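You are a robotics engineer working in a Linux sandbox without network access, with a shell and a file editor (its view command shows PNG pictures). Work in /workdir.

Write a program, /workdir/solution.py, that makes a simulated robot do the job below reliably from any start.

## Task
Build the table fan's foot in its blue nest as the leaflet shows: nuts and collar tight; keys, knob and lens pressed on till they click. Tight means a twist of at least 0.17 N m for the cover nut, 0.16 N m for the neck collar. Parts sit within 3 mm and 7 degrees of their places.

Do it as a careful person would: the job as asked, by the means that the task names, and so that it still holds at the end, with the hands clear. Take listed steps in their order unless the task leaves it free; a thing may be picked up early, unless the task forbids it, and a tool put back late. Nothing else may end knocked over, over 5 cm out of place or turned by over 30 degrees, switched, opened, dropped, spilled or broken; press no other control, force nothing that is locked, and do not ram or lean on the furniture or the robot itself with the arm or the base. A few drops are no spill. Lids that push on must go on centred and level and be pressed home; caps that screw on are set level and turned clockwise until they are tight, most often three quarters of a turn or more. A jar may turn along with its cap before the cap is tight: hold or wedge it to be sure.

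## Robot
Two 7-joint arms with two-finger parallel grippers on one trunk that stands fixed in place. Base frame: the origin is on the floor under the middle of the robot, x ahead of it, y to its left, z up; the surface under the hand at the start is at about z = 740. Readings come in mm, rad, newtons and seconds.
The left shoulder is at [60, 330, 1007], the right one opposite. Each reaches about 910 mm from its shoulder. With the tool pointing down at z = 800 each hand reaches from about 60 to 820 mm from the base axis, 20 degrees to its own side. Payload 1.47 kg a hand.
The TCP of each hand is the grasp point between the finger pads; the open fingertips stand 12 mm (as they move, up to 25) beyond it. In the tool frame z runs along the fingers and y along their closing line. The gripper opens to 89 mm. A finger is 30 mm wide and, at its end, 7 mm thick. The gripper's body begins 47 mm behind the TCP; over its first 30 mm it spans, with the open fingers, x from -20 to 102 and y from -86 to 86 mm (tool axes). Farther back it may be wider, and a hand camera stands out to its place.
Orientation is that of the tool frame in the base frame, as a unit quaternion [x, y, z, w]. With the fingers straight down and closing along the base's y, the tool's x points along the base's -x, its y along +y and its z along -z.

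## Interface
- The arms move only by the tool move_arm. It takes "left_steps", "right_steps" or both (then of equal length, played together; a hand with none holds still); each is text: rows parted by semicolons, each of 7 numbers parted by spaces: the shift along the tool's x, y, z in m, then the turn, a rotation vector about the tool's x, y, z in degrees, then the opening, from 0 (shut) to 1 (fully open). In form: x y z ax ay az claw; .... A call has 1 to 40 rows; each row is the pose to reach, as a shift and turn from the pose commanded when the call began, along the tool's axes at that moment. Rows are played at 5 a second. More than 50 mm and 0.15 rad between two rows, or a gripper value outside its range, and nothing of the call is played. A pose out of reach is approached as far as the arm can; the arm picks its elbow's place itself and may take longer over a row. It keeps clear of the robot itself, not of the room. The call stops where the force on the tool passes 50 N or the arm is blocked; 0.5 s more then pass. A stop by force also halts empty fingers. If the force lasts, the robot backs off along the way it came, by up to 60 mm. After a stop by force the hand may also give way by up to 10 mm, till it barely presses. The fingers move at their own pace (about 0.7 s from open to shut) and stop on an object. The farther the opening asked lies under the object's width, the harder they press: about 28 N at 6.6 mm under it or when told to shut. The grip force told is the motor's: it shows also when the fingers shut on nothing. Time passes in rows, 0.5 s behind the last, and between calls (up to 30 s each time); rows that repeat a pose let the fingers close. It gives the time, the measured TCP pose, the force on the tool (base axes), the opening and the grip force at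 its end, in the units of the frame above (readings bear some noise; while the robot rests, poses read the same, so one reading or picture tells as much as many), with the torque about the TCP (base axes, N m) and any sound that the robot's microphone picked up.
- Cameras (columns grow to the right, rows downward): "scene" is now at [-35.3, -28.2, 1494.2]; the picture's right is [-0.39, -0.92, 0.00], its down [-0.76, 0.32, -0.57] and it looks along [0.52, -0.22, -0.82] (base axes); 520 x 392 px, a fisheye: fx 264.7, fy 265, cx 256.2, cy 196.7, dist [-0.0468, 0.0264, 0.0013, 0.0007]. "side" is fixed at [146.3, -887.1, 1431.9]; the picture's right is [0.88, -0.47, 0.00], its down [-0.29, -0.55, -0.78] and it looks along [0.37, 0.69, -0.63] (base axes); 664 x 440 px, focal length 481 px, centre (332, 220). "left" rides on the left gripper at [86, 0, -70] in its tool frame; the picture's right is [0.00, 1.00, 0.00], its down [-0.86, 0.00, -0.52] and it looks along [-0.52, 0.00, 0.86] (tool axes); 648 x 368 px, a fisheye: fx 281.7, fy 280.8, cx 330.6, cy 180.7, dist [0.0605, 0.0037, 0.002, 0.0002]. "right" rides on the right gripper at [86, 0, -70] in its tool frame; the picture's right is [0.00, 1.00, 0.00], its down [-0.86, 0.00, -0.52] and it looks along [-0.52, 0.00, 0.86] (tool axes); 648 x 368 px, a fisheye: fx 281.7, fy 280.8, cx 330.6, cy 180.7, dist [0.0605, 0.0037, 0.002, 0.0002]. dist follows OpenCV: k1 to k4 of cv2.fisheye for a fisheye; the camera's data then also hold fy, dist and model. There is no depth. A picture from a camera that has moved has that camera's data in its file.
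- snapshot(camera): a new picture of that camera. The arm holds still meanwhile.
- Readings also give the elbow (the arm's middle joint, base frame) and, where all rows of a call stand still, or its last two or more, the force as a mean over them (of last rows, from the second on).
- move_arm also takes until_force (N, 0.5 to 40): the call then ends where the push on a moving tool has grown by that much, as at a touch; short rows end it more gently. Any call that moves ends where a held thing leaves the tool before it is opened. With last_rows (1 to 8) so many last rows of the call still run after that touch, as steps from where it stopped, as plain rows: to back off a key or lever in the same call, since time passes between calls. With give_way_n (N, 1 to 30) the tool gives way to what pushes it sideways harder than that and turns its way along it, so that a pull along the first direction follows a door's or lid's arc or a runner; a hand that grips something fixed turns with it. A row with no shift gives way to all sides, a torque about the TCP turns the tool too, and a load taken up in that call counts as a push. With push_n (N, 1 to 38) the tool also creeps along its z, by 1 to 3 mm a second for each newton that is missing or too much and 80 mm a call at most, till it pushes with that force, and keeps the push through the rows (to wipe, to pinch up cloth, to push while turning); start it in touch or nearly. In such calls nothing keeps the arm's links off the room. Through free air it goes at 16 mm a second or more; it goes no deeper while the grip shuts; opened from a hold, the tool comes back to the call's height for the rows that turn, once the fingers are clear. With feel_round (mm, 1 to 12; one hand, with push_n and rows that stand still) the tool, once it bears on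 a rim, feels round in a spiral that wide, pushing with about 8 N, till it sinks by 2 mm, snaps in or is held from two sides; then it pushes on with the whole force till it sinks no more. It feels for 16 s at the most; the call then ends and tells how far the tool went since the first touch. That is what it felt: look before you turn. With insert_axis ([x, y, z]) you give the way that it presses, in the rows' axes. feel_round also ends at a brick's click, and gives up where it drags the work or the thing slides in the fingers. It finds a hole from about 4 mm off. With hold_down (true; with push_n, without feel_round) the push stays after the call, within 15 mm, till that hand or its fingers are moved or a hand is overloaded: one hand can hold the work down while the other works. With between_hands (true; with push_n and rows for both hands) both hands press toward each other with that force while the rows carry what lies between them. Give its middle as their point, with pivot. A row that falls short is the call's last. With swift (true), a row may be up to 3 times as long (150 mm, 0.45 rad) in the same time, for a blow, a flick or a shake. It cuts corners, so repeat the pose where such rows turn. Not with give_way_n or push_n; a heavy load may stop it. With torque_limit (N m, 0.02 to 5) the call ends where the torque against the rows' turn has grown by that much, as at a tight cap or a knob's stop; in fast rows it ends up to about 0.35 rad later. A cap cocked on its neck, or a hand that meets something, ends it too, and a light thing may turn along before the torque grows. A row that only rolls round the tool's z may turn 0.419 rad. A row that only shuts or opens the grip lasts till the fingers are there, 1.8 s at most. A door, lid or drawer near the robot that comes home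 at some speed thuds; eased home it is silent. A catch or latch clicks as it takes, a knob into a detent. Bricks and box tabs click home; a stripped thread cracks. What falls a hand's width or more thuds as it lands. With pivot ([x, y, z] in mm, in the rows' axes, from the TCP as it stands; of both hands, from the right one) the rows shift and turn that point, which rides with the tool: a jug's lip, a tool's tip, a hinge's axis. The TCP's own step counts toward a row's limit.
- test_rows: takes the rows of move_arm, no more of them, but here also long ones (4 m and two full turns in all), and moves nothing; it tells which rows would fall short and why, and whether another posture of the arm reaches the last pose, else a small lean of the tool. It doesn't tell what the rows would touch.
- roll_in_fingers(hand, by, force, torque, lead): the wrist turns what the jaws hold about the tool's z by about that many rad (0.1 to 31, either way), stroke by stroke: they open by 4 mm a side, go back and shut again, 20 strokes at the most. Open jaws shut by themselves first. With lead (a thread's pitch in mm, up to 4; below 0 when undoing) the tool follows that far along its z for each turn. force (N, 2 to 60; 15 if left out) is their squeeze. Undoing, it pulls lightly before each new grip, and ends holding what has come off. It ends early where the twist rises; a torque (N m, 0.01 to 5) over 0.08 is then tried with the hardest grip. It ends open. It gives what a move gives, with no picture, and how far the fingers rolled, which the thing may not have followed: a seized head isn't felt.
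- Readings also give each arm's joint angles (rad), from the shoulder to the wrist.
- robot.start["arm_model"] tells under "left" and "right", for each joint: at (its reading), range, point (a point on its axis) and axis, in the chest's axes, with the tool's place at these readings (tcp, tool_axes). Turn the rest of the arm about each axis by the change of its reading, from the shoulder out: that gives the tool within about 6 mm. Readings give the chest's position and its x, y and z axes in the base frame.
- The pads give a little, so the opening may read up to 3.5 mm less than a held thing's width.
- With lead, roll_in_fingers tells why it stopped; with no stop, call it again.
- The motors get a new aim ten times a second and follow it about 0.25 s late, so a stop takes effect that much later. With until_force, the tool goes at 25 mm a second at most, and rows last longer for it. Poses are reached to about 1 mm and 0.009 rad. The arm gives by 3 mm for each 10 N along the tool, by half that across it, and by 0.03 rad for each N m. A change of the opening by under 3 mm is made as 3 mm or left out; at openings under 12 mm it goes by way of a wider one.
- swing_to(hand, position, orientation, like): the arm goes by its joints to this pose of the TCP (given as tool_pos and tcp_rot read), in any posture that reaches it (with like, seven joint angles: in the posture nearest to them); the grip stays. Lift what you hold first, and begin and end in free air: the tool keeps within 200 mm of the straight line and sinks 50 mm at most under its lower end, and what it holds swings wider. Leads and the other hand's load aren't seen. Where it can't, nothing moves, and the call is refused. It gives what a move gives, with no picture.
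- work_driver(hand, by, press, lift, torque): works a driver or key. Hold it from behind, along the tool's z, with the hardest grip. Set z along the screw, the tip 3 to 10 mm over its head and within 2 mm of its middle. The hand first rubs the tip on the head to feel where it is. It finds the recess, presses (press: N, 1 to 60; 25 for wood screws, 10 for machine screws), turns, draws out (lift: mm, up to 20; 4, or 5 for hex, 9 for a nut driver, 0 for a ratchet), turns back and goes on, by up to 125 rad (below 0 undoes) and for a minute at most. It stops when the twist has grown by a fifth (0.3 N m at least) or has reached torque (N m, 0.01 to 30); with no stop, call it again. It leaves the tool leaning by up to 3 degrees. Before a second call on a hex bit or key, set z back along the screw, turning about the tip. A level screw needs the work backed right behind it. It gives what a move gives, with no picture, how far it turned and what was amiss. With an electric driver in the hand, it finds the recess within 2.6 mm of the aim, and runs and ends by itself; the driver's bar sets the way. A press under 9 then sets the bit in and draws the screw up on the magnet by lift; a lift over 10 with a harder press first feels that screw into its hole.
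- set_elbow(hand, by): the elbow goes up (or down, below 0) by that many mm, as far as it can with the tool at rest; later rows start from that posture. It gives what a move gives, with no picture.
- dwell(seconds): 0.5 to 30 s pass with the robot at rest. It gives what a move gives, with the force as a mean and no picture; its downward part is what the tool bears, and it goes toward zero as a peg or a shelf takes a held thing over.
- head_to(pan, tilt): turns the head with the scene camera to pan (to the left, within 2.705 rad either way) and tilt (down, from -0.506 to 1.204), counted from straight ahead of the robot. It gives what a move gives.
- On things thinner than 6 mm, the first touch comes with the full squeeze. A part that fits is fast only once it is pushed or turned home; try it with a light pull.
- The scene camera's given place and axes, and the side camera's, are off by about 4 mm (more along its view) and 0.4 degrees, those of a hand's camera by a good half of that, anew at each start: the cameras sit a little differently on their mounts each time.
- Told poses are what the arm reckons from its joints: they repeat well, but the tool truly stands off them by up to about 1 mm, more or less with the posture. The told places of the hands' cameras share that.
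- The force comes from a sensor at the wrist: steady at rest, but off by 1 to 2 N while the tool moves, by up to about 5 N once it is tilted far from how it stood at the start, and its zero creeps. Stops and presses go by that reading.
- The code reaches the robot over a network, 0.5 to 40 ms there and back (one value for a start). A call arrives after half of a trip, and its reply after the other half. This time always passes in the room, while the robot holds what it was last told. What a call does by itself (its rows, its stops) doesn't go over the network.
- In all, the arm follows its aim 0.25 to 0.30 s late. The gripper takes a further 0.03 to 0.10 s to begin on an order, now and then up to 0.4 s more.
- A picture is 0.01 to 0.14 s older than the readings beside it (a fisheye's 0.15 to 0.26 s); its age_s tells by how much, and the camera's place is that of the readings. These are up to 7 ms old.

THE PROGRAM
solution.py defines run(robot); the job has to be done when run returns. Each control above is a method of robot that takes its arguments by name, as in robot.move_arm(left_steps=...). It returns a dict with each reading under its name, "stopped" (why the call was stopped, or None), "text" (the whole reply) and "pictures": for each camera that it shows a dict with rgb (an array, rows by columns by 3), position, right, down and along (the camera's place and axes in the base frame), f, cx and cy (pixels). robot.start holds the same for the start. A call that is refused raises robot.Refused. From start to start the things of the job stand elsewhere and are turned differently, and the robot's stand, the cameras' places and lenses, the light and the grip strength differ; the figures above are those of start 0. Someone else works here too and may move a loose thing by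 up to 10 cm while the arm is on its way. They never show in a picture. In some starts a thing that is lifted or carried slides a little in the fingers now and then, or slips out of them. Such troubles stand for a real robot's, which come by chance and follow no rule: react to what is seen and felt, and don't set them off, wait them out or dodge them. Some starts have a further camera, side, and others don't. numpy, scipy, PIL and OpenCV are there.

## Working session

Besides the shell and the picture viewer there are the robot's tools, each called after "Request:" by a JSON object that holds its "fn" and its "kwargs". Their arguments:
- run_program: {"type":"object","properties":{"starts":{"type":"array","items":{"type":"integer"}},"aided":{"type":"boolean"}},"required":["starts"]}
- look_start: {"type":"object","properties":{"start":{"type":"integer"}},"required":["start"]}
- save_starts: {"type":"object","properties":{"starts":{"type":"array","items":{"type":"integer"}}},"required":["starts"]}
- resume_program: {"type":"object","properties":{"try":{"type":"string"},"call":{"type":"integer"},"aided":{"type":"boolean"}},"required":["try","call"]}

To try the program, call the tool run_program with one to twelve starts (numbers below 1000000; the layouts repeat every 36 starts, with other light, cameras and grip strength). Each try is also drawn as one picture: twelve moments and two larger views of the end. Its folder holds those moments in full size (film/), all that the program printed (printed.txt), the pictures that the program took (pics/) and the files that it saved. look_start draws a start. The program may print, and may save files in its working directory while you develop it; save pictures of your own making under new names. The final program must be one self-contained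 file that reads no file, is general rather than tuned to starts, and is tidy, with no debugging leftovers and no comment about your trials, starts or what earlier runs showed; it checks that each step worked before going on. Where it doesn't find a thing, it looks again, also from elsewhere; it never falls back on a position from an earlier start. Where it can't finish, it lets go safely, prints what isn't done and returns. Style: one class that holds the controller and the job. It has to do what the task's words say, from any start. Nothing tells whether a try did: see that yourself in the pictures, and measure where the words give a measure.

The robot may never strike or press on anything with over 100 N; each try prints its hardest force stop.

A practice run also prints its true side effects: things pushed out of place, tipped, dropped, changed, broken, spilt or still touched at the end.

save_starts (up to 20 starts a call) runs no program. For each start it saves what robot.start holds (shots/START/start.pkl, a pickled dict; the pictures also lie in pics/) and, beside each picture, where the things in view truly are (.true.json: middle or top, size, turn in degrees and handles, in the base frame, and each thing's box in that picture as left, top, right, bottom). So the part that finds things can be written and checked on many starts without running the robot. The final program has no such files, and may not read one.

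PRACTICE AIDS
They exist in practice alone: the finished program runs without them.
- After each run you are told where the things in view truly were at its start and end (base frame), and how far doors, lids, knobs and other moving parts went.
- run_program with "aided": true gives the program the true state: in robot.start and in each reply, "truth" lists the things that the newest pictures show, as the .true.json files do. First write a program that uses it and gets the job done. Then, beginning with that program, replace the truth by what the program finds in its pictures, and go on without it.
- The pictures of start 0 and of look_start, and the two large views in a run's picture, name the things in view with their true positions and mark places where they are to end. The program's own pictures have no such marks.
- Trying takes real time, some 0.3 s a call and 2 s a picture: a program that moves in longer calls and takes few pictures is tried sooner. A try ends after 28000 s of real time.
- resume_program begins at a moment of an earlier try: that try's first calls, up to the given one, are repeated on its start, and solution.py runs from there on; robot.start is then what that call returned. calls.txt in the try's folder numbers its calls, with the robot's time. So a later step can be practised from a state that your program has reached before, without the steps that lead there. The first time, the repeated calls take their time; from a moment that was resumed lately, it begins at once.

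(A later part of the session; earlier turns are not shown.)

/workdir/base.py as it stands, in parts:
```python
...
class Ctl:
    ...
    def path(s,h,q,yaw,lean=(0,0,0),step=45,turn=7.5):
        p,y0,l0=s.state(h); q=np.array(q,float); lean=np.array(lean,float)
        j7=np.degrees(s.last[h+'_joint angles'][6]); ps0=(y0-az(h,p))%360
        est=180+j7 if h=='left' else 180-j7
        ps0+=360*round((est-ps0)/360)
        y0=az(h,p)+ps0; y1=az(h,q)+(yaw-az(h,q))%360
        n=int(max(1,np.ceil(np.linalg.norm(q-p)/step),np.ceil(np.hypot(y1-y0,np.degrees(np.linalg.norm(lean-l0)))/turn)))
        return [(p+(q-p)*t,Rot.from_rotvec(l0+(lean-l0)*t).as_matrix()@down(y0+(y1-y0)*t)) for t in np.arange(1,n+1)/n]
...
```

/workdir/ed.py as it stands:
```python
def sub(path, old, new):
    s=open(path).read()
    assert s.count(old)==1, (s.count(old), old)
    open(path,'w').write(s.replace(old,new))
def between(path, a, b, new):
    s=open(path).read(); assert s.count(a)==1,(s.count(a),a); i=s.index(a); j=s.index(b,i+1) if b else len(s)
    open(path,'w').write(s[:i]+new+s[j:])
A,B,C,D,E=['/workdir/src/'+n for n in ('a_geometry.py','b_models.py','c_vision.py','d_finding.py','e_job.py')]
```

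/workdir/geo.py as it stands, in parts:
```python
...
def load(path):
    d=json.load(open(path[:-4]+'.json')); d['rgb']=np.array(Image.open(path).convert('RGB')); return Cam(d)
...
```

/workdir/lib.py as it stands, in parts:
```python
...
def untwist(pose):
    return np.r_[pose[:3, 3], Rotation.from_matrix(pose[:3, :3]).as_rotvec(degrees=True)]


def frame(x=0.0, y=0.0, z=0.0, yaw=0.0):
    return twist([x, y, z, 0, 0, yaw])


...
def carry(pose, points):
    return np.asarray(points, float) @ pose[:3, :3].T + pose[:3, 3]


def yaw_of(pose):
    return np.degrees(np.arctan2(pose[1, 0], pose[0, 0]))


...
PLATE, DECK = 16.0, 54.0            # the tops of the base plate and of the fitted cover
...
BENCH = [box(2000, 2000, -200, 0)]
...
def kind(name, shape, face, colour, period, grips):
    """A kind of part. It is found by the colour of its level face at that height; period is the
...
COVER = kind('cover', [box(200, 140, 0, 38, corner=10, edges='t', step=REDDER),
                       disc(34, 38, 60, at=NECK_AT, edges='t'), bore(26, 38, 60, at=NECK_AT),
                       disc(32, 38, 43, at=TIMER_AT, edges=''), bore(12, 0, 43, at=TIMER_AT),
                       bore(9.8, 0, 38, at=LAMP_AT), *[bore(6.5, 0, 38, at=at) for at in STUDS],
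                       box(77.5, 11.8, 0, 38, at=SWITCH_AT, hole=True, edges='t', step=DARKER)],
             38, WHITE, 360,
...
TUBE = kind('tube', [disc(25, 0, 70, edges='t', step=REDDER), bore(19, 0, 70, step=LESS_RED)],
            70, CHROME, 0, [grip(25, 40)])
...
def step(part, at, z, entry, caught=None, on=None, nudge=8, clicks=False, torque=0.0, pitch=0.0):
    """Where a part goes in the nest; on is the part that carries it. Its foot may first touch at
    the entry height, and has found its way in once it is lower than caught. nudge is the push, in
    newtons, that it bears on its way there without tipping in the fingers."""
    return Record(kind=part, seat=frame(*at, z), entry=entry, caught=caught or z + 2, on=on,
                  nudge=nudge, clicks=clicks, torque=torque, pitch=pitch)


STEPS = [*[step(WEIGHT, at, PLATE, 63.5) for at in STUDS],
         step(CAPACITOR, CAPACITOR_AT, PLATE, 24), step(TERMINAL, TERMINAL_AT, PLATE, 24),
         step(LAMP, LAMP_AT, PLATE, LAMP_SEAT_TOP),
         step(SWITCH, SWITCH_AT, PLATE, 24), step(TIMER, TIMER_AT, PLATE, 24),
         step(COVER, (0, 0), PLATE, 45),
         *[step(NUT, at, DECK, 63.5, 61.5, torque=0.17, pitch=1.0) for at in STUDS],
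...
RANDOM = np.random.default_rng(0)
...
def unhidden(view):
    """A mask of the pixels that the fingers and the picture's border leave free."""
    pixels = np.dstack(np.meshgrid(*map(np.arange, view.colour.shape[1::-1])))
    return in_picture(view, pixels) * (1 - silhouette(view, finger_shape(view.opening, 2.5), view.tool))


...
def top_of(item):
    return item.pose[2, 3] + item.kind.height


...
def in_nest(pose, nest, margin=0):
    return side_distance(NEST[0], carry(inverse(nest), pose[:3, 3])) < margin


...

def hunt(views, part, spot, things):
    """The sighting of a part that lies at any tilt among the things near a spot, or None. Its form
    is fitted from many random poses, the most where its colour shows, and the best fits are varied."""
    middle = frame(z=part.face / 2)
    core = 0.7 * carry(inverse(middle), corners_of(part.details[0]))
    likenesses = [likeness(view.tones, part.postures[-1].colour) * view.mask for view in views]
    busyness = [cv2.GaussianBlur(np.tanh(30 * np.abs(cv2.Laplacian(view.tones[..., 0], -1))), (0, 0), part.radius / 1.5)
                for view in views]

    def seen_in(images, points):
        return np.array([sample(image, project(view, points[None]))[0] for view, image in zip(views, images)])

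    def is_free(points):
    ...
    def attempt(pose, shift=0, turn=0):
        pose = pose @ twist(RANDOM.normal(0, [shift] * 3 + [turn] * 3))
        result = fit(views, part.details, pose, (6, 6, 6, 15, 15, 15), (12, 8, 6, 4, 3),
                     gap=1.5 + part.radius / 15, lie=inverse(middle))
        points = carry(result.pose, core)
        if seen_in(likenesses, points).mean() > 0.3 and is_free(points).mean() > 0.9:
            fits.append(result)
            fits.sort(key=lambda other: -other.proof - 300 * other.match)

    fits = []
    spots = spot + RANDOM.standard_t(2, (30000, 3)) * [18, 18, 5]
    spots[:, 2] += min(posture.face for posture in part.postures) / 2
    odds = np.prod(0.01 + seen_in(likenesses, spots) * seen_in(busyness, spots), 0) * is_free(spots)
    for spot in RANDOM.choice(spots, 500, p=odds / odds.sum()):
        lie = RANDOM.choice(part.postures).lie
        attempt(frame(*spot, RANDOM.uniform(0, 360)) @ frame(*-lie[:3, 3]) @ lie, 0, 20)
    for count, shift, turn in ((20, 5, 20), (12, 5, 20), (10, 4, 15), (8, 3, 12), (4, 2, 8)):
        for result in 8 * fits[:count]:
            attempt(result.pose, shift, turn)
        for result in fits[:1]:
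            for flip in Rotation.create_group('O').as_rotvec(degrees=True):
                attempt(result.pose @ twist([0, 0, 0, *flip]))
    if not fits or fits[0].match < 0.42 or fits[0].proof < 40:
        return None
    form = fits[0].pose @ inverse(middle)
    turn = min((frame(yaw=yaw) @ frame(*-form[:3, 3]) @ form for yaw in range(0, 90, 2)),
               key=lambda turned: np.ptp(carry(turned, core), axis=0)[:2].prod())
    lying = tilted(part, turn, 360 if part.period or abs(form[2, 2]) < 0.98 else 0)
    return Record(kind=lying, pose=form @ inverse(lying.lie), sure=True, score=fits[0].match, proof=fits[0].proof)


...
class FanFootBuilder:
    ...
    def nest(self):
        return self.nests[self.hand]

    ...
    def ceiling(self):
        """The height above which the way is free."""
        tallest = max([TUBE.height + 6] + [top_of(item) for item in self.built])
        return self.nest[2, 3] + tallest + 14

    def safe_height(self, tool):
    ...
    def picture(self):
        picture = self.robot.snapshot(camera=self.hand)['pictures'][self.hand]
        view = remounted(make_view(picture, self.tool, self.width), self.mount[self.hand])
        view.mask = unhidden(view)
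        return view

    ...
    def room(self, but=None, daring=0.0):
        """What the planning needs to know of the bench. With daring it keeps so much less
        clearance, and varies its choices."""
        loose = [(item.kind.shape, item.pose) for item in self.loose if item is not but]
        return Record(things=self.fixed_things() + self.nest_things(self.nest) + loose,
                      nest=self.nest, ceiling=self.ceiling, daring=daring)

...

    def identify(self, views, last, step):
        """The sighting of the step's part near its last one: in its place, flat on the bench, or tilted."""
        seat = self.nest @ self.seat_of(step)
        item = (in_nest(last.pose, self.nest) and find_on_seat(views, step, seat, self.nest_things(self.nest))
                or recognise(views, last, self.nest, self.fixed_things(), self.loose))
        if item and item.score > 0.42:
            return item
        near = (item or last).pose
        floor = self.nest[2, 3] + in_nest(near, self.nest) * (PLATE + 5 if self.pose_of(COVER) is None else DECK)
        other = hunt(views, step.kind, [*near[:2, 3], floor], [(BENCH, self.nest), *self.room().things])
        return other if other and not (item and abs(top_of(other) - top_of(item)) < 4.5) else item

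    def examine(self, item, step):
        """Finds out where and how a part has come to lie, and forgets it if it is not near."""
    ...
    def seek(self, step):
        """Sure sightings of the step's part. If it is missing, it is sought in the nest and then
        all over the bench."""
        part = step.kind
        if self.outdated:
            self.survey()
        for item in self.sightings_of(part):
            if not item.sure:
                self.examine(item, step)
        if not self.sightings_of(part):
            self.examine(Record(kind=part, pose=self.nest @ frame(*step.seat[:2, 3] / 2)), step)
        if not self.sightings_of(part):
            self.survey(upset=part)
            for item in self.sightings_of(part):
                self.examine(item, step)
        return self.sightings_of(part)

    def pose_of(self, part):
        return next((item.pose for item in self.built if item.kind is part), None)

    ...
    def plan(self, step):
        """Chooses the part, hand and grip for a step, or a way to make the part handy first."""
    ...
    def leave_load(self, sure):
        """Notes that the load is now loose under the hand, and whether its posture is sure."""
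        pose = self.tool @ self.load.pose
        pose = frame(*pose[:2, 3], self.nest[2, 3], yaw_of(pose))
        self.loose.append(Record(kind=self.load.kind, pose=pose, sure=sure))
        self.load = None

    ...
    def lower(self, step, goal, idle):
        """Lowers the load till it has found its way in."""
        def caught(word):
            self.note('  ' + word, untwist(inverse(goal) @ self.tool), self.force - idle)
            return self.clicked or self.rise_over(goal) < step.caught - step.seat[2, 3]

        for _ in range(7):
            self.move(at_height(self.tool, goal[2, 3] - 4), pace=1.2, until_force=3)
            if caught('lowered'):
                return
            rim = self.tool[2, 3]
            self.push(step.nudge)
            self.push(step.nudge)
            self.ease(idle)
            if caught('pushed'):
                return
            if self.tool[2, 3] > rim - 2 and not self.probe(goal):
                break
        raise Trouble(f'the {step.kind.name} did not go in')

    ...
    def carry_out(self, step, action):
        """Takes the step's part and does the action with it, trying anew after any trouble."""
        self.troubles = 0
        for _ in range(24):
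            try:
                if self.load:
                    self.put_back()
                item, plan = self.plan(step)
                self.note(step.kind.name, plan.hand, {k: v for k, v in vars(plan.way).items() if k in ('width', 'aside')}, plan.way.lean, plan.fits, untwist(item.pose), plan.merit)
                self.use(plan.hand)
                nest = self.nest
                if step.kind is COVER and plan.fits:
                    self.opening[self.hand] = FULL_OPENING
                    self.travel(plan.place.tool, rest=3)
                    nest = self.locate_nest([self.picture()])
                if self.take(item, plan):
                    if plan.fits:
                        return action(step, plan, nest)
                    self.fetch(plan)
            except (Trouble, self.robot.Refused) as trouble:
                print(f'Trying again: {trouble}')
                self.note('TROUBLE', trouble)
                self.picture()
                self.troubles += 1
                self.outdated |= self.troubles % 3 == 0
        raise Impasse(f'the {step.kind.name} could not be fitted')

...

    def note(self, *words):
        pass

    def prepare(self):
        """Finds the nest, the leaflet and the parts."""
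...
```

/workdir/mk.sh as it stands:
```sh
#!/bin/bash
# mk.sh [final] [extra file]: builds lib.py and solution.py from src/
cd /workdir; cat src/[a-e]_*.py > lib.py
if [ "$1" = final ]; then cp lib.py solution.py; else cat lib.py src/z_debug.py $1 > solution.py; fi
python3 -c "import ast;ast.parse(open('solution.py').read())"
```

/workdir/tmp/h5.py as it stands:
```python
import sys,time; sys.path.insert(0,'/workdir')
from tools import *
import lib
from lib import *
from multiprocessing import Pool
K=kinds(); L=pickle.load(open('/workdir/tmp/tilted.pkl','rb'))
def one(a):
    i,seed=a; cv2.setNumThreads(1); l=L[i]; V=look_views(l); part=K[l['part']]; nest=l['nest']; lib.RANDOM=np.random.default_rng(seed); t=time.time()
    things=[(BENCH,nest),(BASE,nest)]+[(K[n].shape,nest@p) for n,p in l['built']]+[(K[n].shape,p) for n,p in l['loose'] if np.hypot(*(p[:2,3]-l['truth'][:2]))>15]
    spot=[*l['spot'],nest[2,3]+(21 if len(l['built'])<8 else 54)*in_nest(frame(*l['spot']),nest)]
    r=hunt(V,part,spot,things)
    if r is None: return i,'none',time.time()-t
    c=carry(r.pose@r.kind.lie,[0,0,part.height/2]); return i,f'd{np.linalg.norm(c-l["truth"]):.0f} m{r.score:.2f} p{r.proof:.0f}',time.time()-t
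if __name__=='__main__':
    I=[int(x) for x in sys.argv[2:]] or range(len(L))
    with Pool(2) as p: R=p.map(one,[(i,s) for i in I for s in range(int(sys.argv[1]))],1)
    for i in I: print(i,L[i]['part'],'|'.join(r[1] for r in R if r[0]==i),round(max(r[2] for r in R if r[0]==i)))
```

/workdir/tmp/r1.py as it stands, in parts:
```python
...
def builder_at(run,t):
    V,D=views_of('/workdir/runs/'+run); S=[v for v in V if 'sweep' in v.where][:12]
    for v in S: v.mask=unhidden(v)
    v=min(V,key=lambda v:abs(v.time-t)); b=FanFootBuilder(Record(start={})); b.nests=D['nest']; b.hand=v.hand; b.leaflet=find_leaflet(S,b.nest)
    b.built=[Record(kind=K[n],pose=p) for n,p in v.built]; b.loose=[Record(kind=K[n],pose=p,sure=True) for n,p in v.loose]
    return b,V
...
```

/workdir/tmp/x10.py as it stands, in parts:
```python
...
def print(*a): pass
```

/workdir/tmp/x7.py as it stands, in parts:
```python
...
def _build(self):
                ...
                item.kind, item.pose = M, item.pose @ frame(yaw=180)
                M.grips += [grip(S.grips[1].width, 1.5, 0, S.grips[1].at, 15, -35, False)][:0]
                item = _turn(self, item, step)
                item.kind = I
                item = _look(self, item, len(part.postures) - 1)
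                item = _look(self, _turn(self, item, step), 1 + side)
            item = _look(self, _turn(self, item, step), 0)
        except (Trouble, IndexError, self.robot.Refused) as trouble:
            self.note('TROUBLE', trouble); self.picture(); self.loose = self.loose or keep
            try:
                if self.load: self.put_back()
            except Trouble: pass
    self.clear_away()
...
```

View /workdir/tmp/a.png

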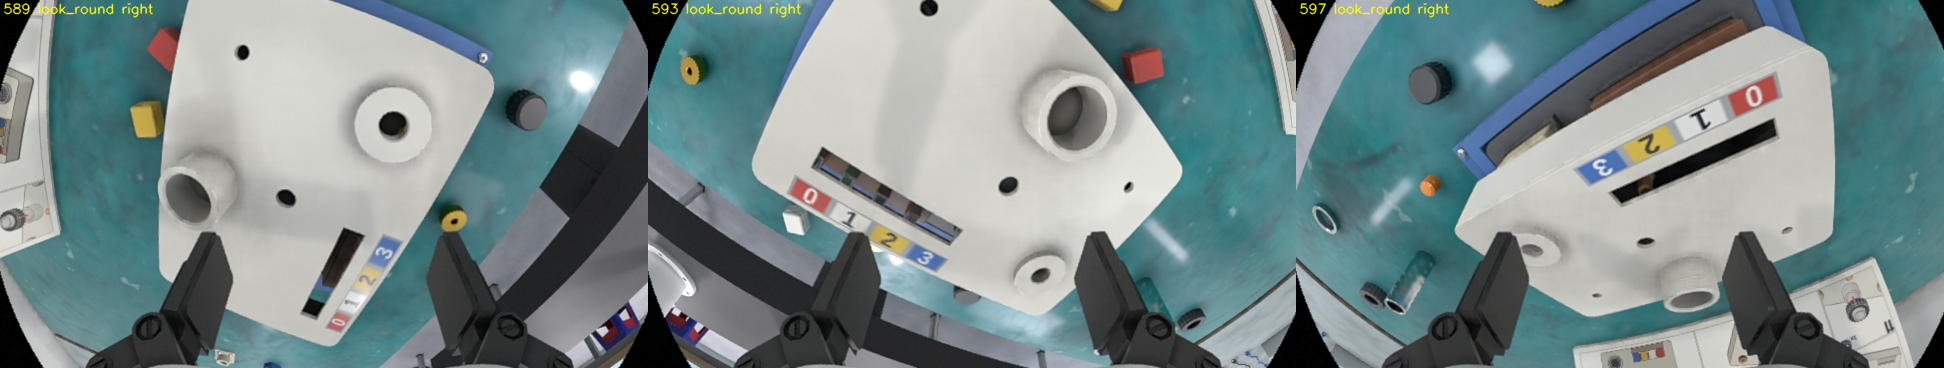

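```bash
cd /workdir && python3 - <<'E'
from ed import *
sub(D,'''def hunt(views, part, spot, things):
    """The sighting of a part that lies at any tilt among the things near a spot, or None. Its form
    is fitted from many random poses, the most where its colour shows, and the best fits are varied."""
    middle = frame(z=part.face / 2)
''','''def hunt(views, part, near, things):
    """The sighting of a part that lies at any tilt among the things near a pose, or None. Its form
    is fitted from many random poses, the most where its colour shows, and the best fits are varied."""
    middle, tumbles = frame(z=part.face / 2), part is not COVER
''')
sub(D,"[shift] * 3 + [turn] * 3))","[shift] * 3 + [turn if tumbles else turn / 3] * 3))")
sub(D,"spots = spot + RANDOM.standard_t(2, (30000, 3)) * [18, 18, 5]","spots = near[:3, 3] + RANDOM.standard_t(2, (30000, 3)) * [18, 18, 5 if tumbles else 15]")
sub(D,"attempt(frame(*spot, RANDOM.uniform(0, 360)) @","attempt(frame(*spot, yaw_of(near) + tumbles * RANDOM.uniform(0, 360)) @")
sub(E,'''        near = (item or last).pose
        floor = self.nest[2, 3] + in_nest(near, self.nest) * (PLATE + 5 if self.pose_of(COVER) is None else DECK)
        other = hunt(views, step.kind, [*near[:2, 3], floor], [(BENCH, self.nest), *self.room().things])
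''','''        near = self.fallen(step.kind, (item or last).pose)
        other = hunt(views, step.kind, near, [(BENCH, self.nest), *self.room().things])
''')
sub(E,'''        pose = self.tool @ self.load.pose
        pose = frame(*pose[:2, 3], self.nest[2, 3], yaw_of(pose))
        self.loose''','''        pose = self.fallen(self.load.kind, self.tool @ self.load.pose)
        self.loose''')
sub(E,'''    def identify(self''','''    def fallen(self, part, pose):
        """About where a part comes to rest when it is let go in this pose."""
        covered = part.upright is COVER or self.pose_of(COVER) is not None
        level = in_nest(pose, self.nest) * (DECK if covered else PLATE + 5)
        return frame(*pose[:2, 3], self.nest[2, 3] + level, yaw_of(pose))

    def identify(self''')
sub(E,'''        tallest = max([TUBE.height + 6] + [top_of(item) for item in self.built])
        return self.nest[2, 3] + tallest + 14
''','''        tallest = self.nest[2, 3] + max([TUBE.height + 6] + [top_of(item) for item in self.built])
        return max([tallest] + [top_of(item) for item in self.loose]) + 14
''')
sub(E,"self.examine(Record(kind=part, pose=self.nest @ frame(*step.seat[:2, 3] / 2)), step)",
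"self.examine(Record(kind=part, pose=self.fallen(part, self.nest @ frame(*step.seat[:2, 3] / 2))), step)")
sub('/workdir/tmp/h5.py',"hunt(V,part,spot,things)","hunt(V,part,frame(*spot),things)")
E
./mk.sh; cat > tmp/h7.py <<'E'
import sys; sys.path.insert(0,'/workdir/tmp')
from r1 import *
import lib
b,V=builder_at('034_start24',593); S=[v for v in V if 588<v.time<597]
for v in S: v.mask=unhidden(v)
for seed in range(3):
    lib.RANDOM=np.random.default_rng(seed); t=time.time()
    it=b.identify(S,Record(kind=COVER,pose=b.fallen(COVER,frame(530.4,30.1,830,-85.9))),STEPS[7])
    f=it.pose@it.kind.lie; print(carry(f,[0,0,30]),yaw_of(f),f[:3,2],it.score,getattr(it,'proof',0),time.time()-t)
b.loose.append(it); t=time.time(); item,p=b.plan(STEPS[7]); print(p.hand,{k:v for k,v in vars(p.way).items() if k!='hold'},untwist(it.pose),untwist(p.place.pose),time.time()-t)
E
OMP_NUM_THREADS=1 python3 tmp/h7.py
```

```text
[556.1  36.9 804.6] -92.71560061945884 [ 0.2 -0.1  1. ] 0.7748589502308947 930.4215470317004 20.6017804145813
[556.1  36.9 804.6] -92.7180078946356 [ 0.2 -0.1  1. ] 0.7785541375184836 940.0934846307965 20.769983768463135Traceback (most recent call last):
  File "/workdir/tmp/h7.py", line 9, in <module>
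    f=it.pose@it.kind.lie; print(carry(f,[0,0,30]),yaw_of(f),f[:3,2],it.score,getattr(it,'proof',0),time.time()-t)
      ^^^^^^^
AttributeError: 'NoneType' object has no attribute 'pose'
```

```bash
cd /workdir && python3 - <<'E'
from ed import *
sub(D,"fits[0].proof < 40","fits[0].proof < 25 + part.radius")
E
./mk.sh; sed -i 's/range(3)/range(1)/' tmp/h7.py; export OMP_NUM_THREADS=1; python3 tmp/h7.py;  python3 tmp/mkfound.py; timeout 500 python3 tmp/p1.py | sed 's/\[.*\]//; s/([0-9]*)//g' | tr '\n' ';'
```

```text
[556.1  36.9 804.6] -92.71560061945884 [ 0.2 -0.1  1. ] 0.7748589502308947 930.4215470317004 20.69457459449768
left {'width': np.float64(35.34510498730527), 'tips': np.float64(47.80012355374009), 'heading': 0, 'at': array([42.7, -2. ]), 'aside': np.float64(0.0), 'lean': 0, 'fits': False, 'rights': False} [554.2  37.7 756.8  -0.    0.   -2. ] [654.5 250.  739.7   0.    0.   58. ] 0.6737580299377441
34 19; 0  t4 weigh:l0,R timer:l14,R;1  t4 weigh:l26,L timer:l14,L nut:r14,L nut:l14,L colla:l14,R;2  t1 ;3  t1 ;4  t2 termi:l14,L knob:l14,R;5  t2 termi:r26,L tube:r26,R;6  t2 ;8  t1 ;7  t5 termi:l26,L nut:l0,R;9  t2 ;10  t1 ;11  t3 termi:r26,R yello:r0,R;12  t1 switc:l26,L;14  t3 weigh:l14,L weigh:l14,L lamp:l26,L red k:l0,L yello:l14,L tube:r26,L;13  t12 weigh:l14,R switc:l26,L nut:l0,R;16  t1 ;17  t2 yello:r14,R blue :r26,L knob:r14,R;15  t16 weigh:l14,R switc:l14,L nut:l14,R blue :l26,R;18  t3 weigh:r26,R lamp:l14,L;19  t1 yello:r14,R blue :r0,R;20  t1 weigh:l14,L;21  t1 ;23  t3 weigh:l26,L cover:r14,R white:l14,L colla:l14,L;22  t4 switc:l38,L white:l26,L trim :r14,R knob:l0,L;24  t1 red k:l0,L;25  t2 trim :r14,R;26  t2 weigh:l14,L;27  t1 ;29  t2 trim :r14,R;28  t25 switc:l14,L nut:l0,R;30  t8 weigh:l0,R capac:l38,L termi:l14,L switc:l14,L nut:l0,R white:l38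,L;31  t2 weigh:l38,L termi:l14,L nut:l14,L;32  t3 termi:l26,L nut:r14,R;34  t4 timer:l14,L white:r14,R lens:r26,R knob:l14,L colla:r0,L;35  t10 weigh:l14,L weigh:l14,R lamp:l0,L switc:r26,R nut:l38,R;33  t12 weigh:l14,L weigh:l26,R capac:l0,R nut:l0,R white:r0,R yello:r26,R blue :r14,R trim :r14,R;
```

```bash
cd /workdir && python3 - <<'E'
from ed import *
sub(E,'''        def caught(word):
            self.note('  ' + word, untwist''','''        def caught():
            self.note('  lowered', untwist''')
sub(E,"caught('lowered')","caught()"); sub(E,"caught('pushed')","caught()")
sub(E,"""                self.note('TROUBLE', trouble)
                self.picture()
""","""                self.note('TROUBLE', trouble); self.picture()
""")
sub(E,"""    def note(self, *words):
        pass

""","")
sub(D,", score=fits[0].match, proof=fits[0].proof)",", score=fits[0].match)")
sub('/workdir/tmp/h5.py'," p{r.proof:.0f}","")
E
cat > mk.sh <<'E'
#!/bin/bash
# mk.sh [final | extra file]: builds lib.py and solution.py from src/
cd /workdir; cat src/[a-e]_*.py | grep -v '^ *self\.note(' > lib.py
if [ "$1" = final ]; then cp lib.py solution.py; else cat src/[a-e]_*.py src/z_debug.py $1 > solution.py; fi
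python3 -c "import ast;ast.parse(open('solution.py').read());ast.parse(open('lib.py').read())"
E
./mk.sh final; wc -l solution.py; awk 'length>120{print FILENAME":"FNR": "length}' solution.py; python3 -m pyflakes solution.py 2>&1 | head; python3 -m pycodestyle --max-line-length=120 solution.py 2>&1 | head
python3 - <<'E'
import ast,re,collections
src=open('/workdir/solution.py').read(); T=ast.parse(src)
names=collections.Counter(re.findall(r'[A-Za-z_][A-Za-z_0-9]*',re.sub(r'""".*?"""|#.*?\n','\n',src,flags=re.S)))
for n in ast.walk(T):
    if isinstance(n,(ast.FunctionDef,ast.ClassDef)) and names[n.name]<2: print('unused',n.name)
    if isinstance(n,ast.FunctionDef):
        used={m.id for m in ast.walk(n) if isinstance(m,ast.Name) and isinstance(m.ctx,ast.Load)}
        for a in n.args.args:
            if a.arg not in used and a.arg!='self': print('unused arg',n.name,a.arg)
        for m in ast.walk(n):
            if isinstance(m,ast.Name) and isinstance(m.ctx,ast.Store) and m.id not in used and m.id!='_': print('unused var',n.name,m.id)
        if n.end_lineno-n.lineno>38: print('long',n.name,n.end_lineno-n.lineno)
for n in T.body:
    if isinstance(n,ast.Assign):
        for m in ast.walk(n.targets[0]):
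            if isinstance(m,ast.Name) and names[m.id]<2: print('unused const',m.id)
attrs=collections.Counter(m.attr for m in ast.walk(T) if isinstance(m,ast.Attribute) and isinstance(m.ctx,ast.Load))
for n in ast.walk(T):
    if isinstance(n,ast.Call) and getattr(n.func,'id','')=='Record':
        for k in n.keywords:
            if k.arg and not attrs[k.arg]: print('unused field',k.arg)
E
```

```text
1785 solution.py
python3.13: No module named pyflakes
python3.13: No module named pycodestyle
long fit 49
long hunt 43
unused run
unused __init__
long take 47
```

```bash
cd /workdir && ./mk.sh; rm -rf tmp/src_ctx8b; cp -r src tmp/src_ctx8b
```

```text
(no output)
```

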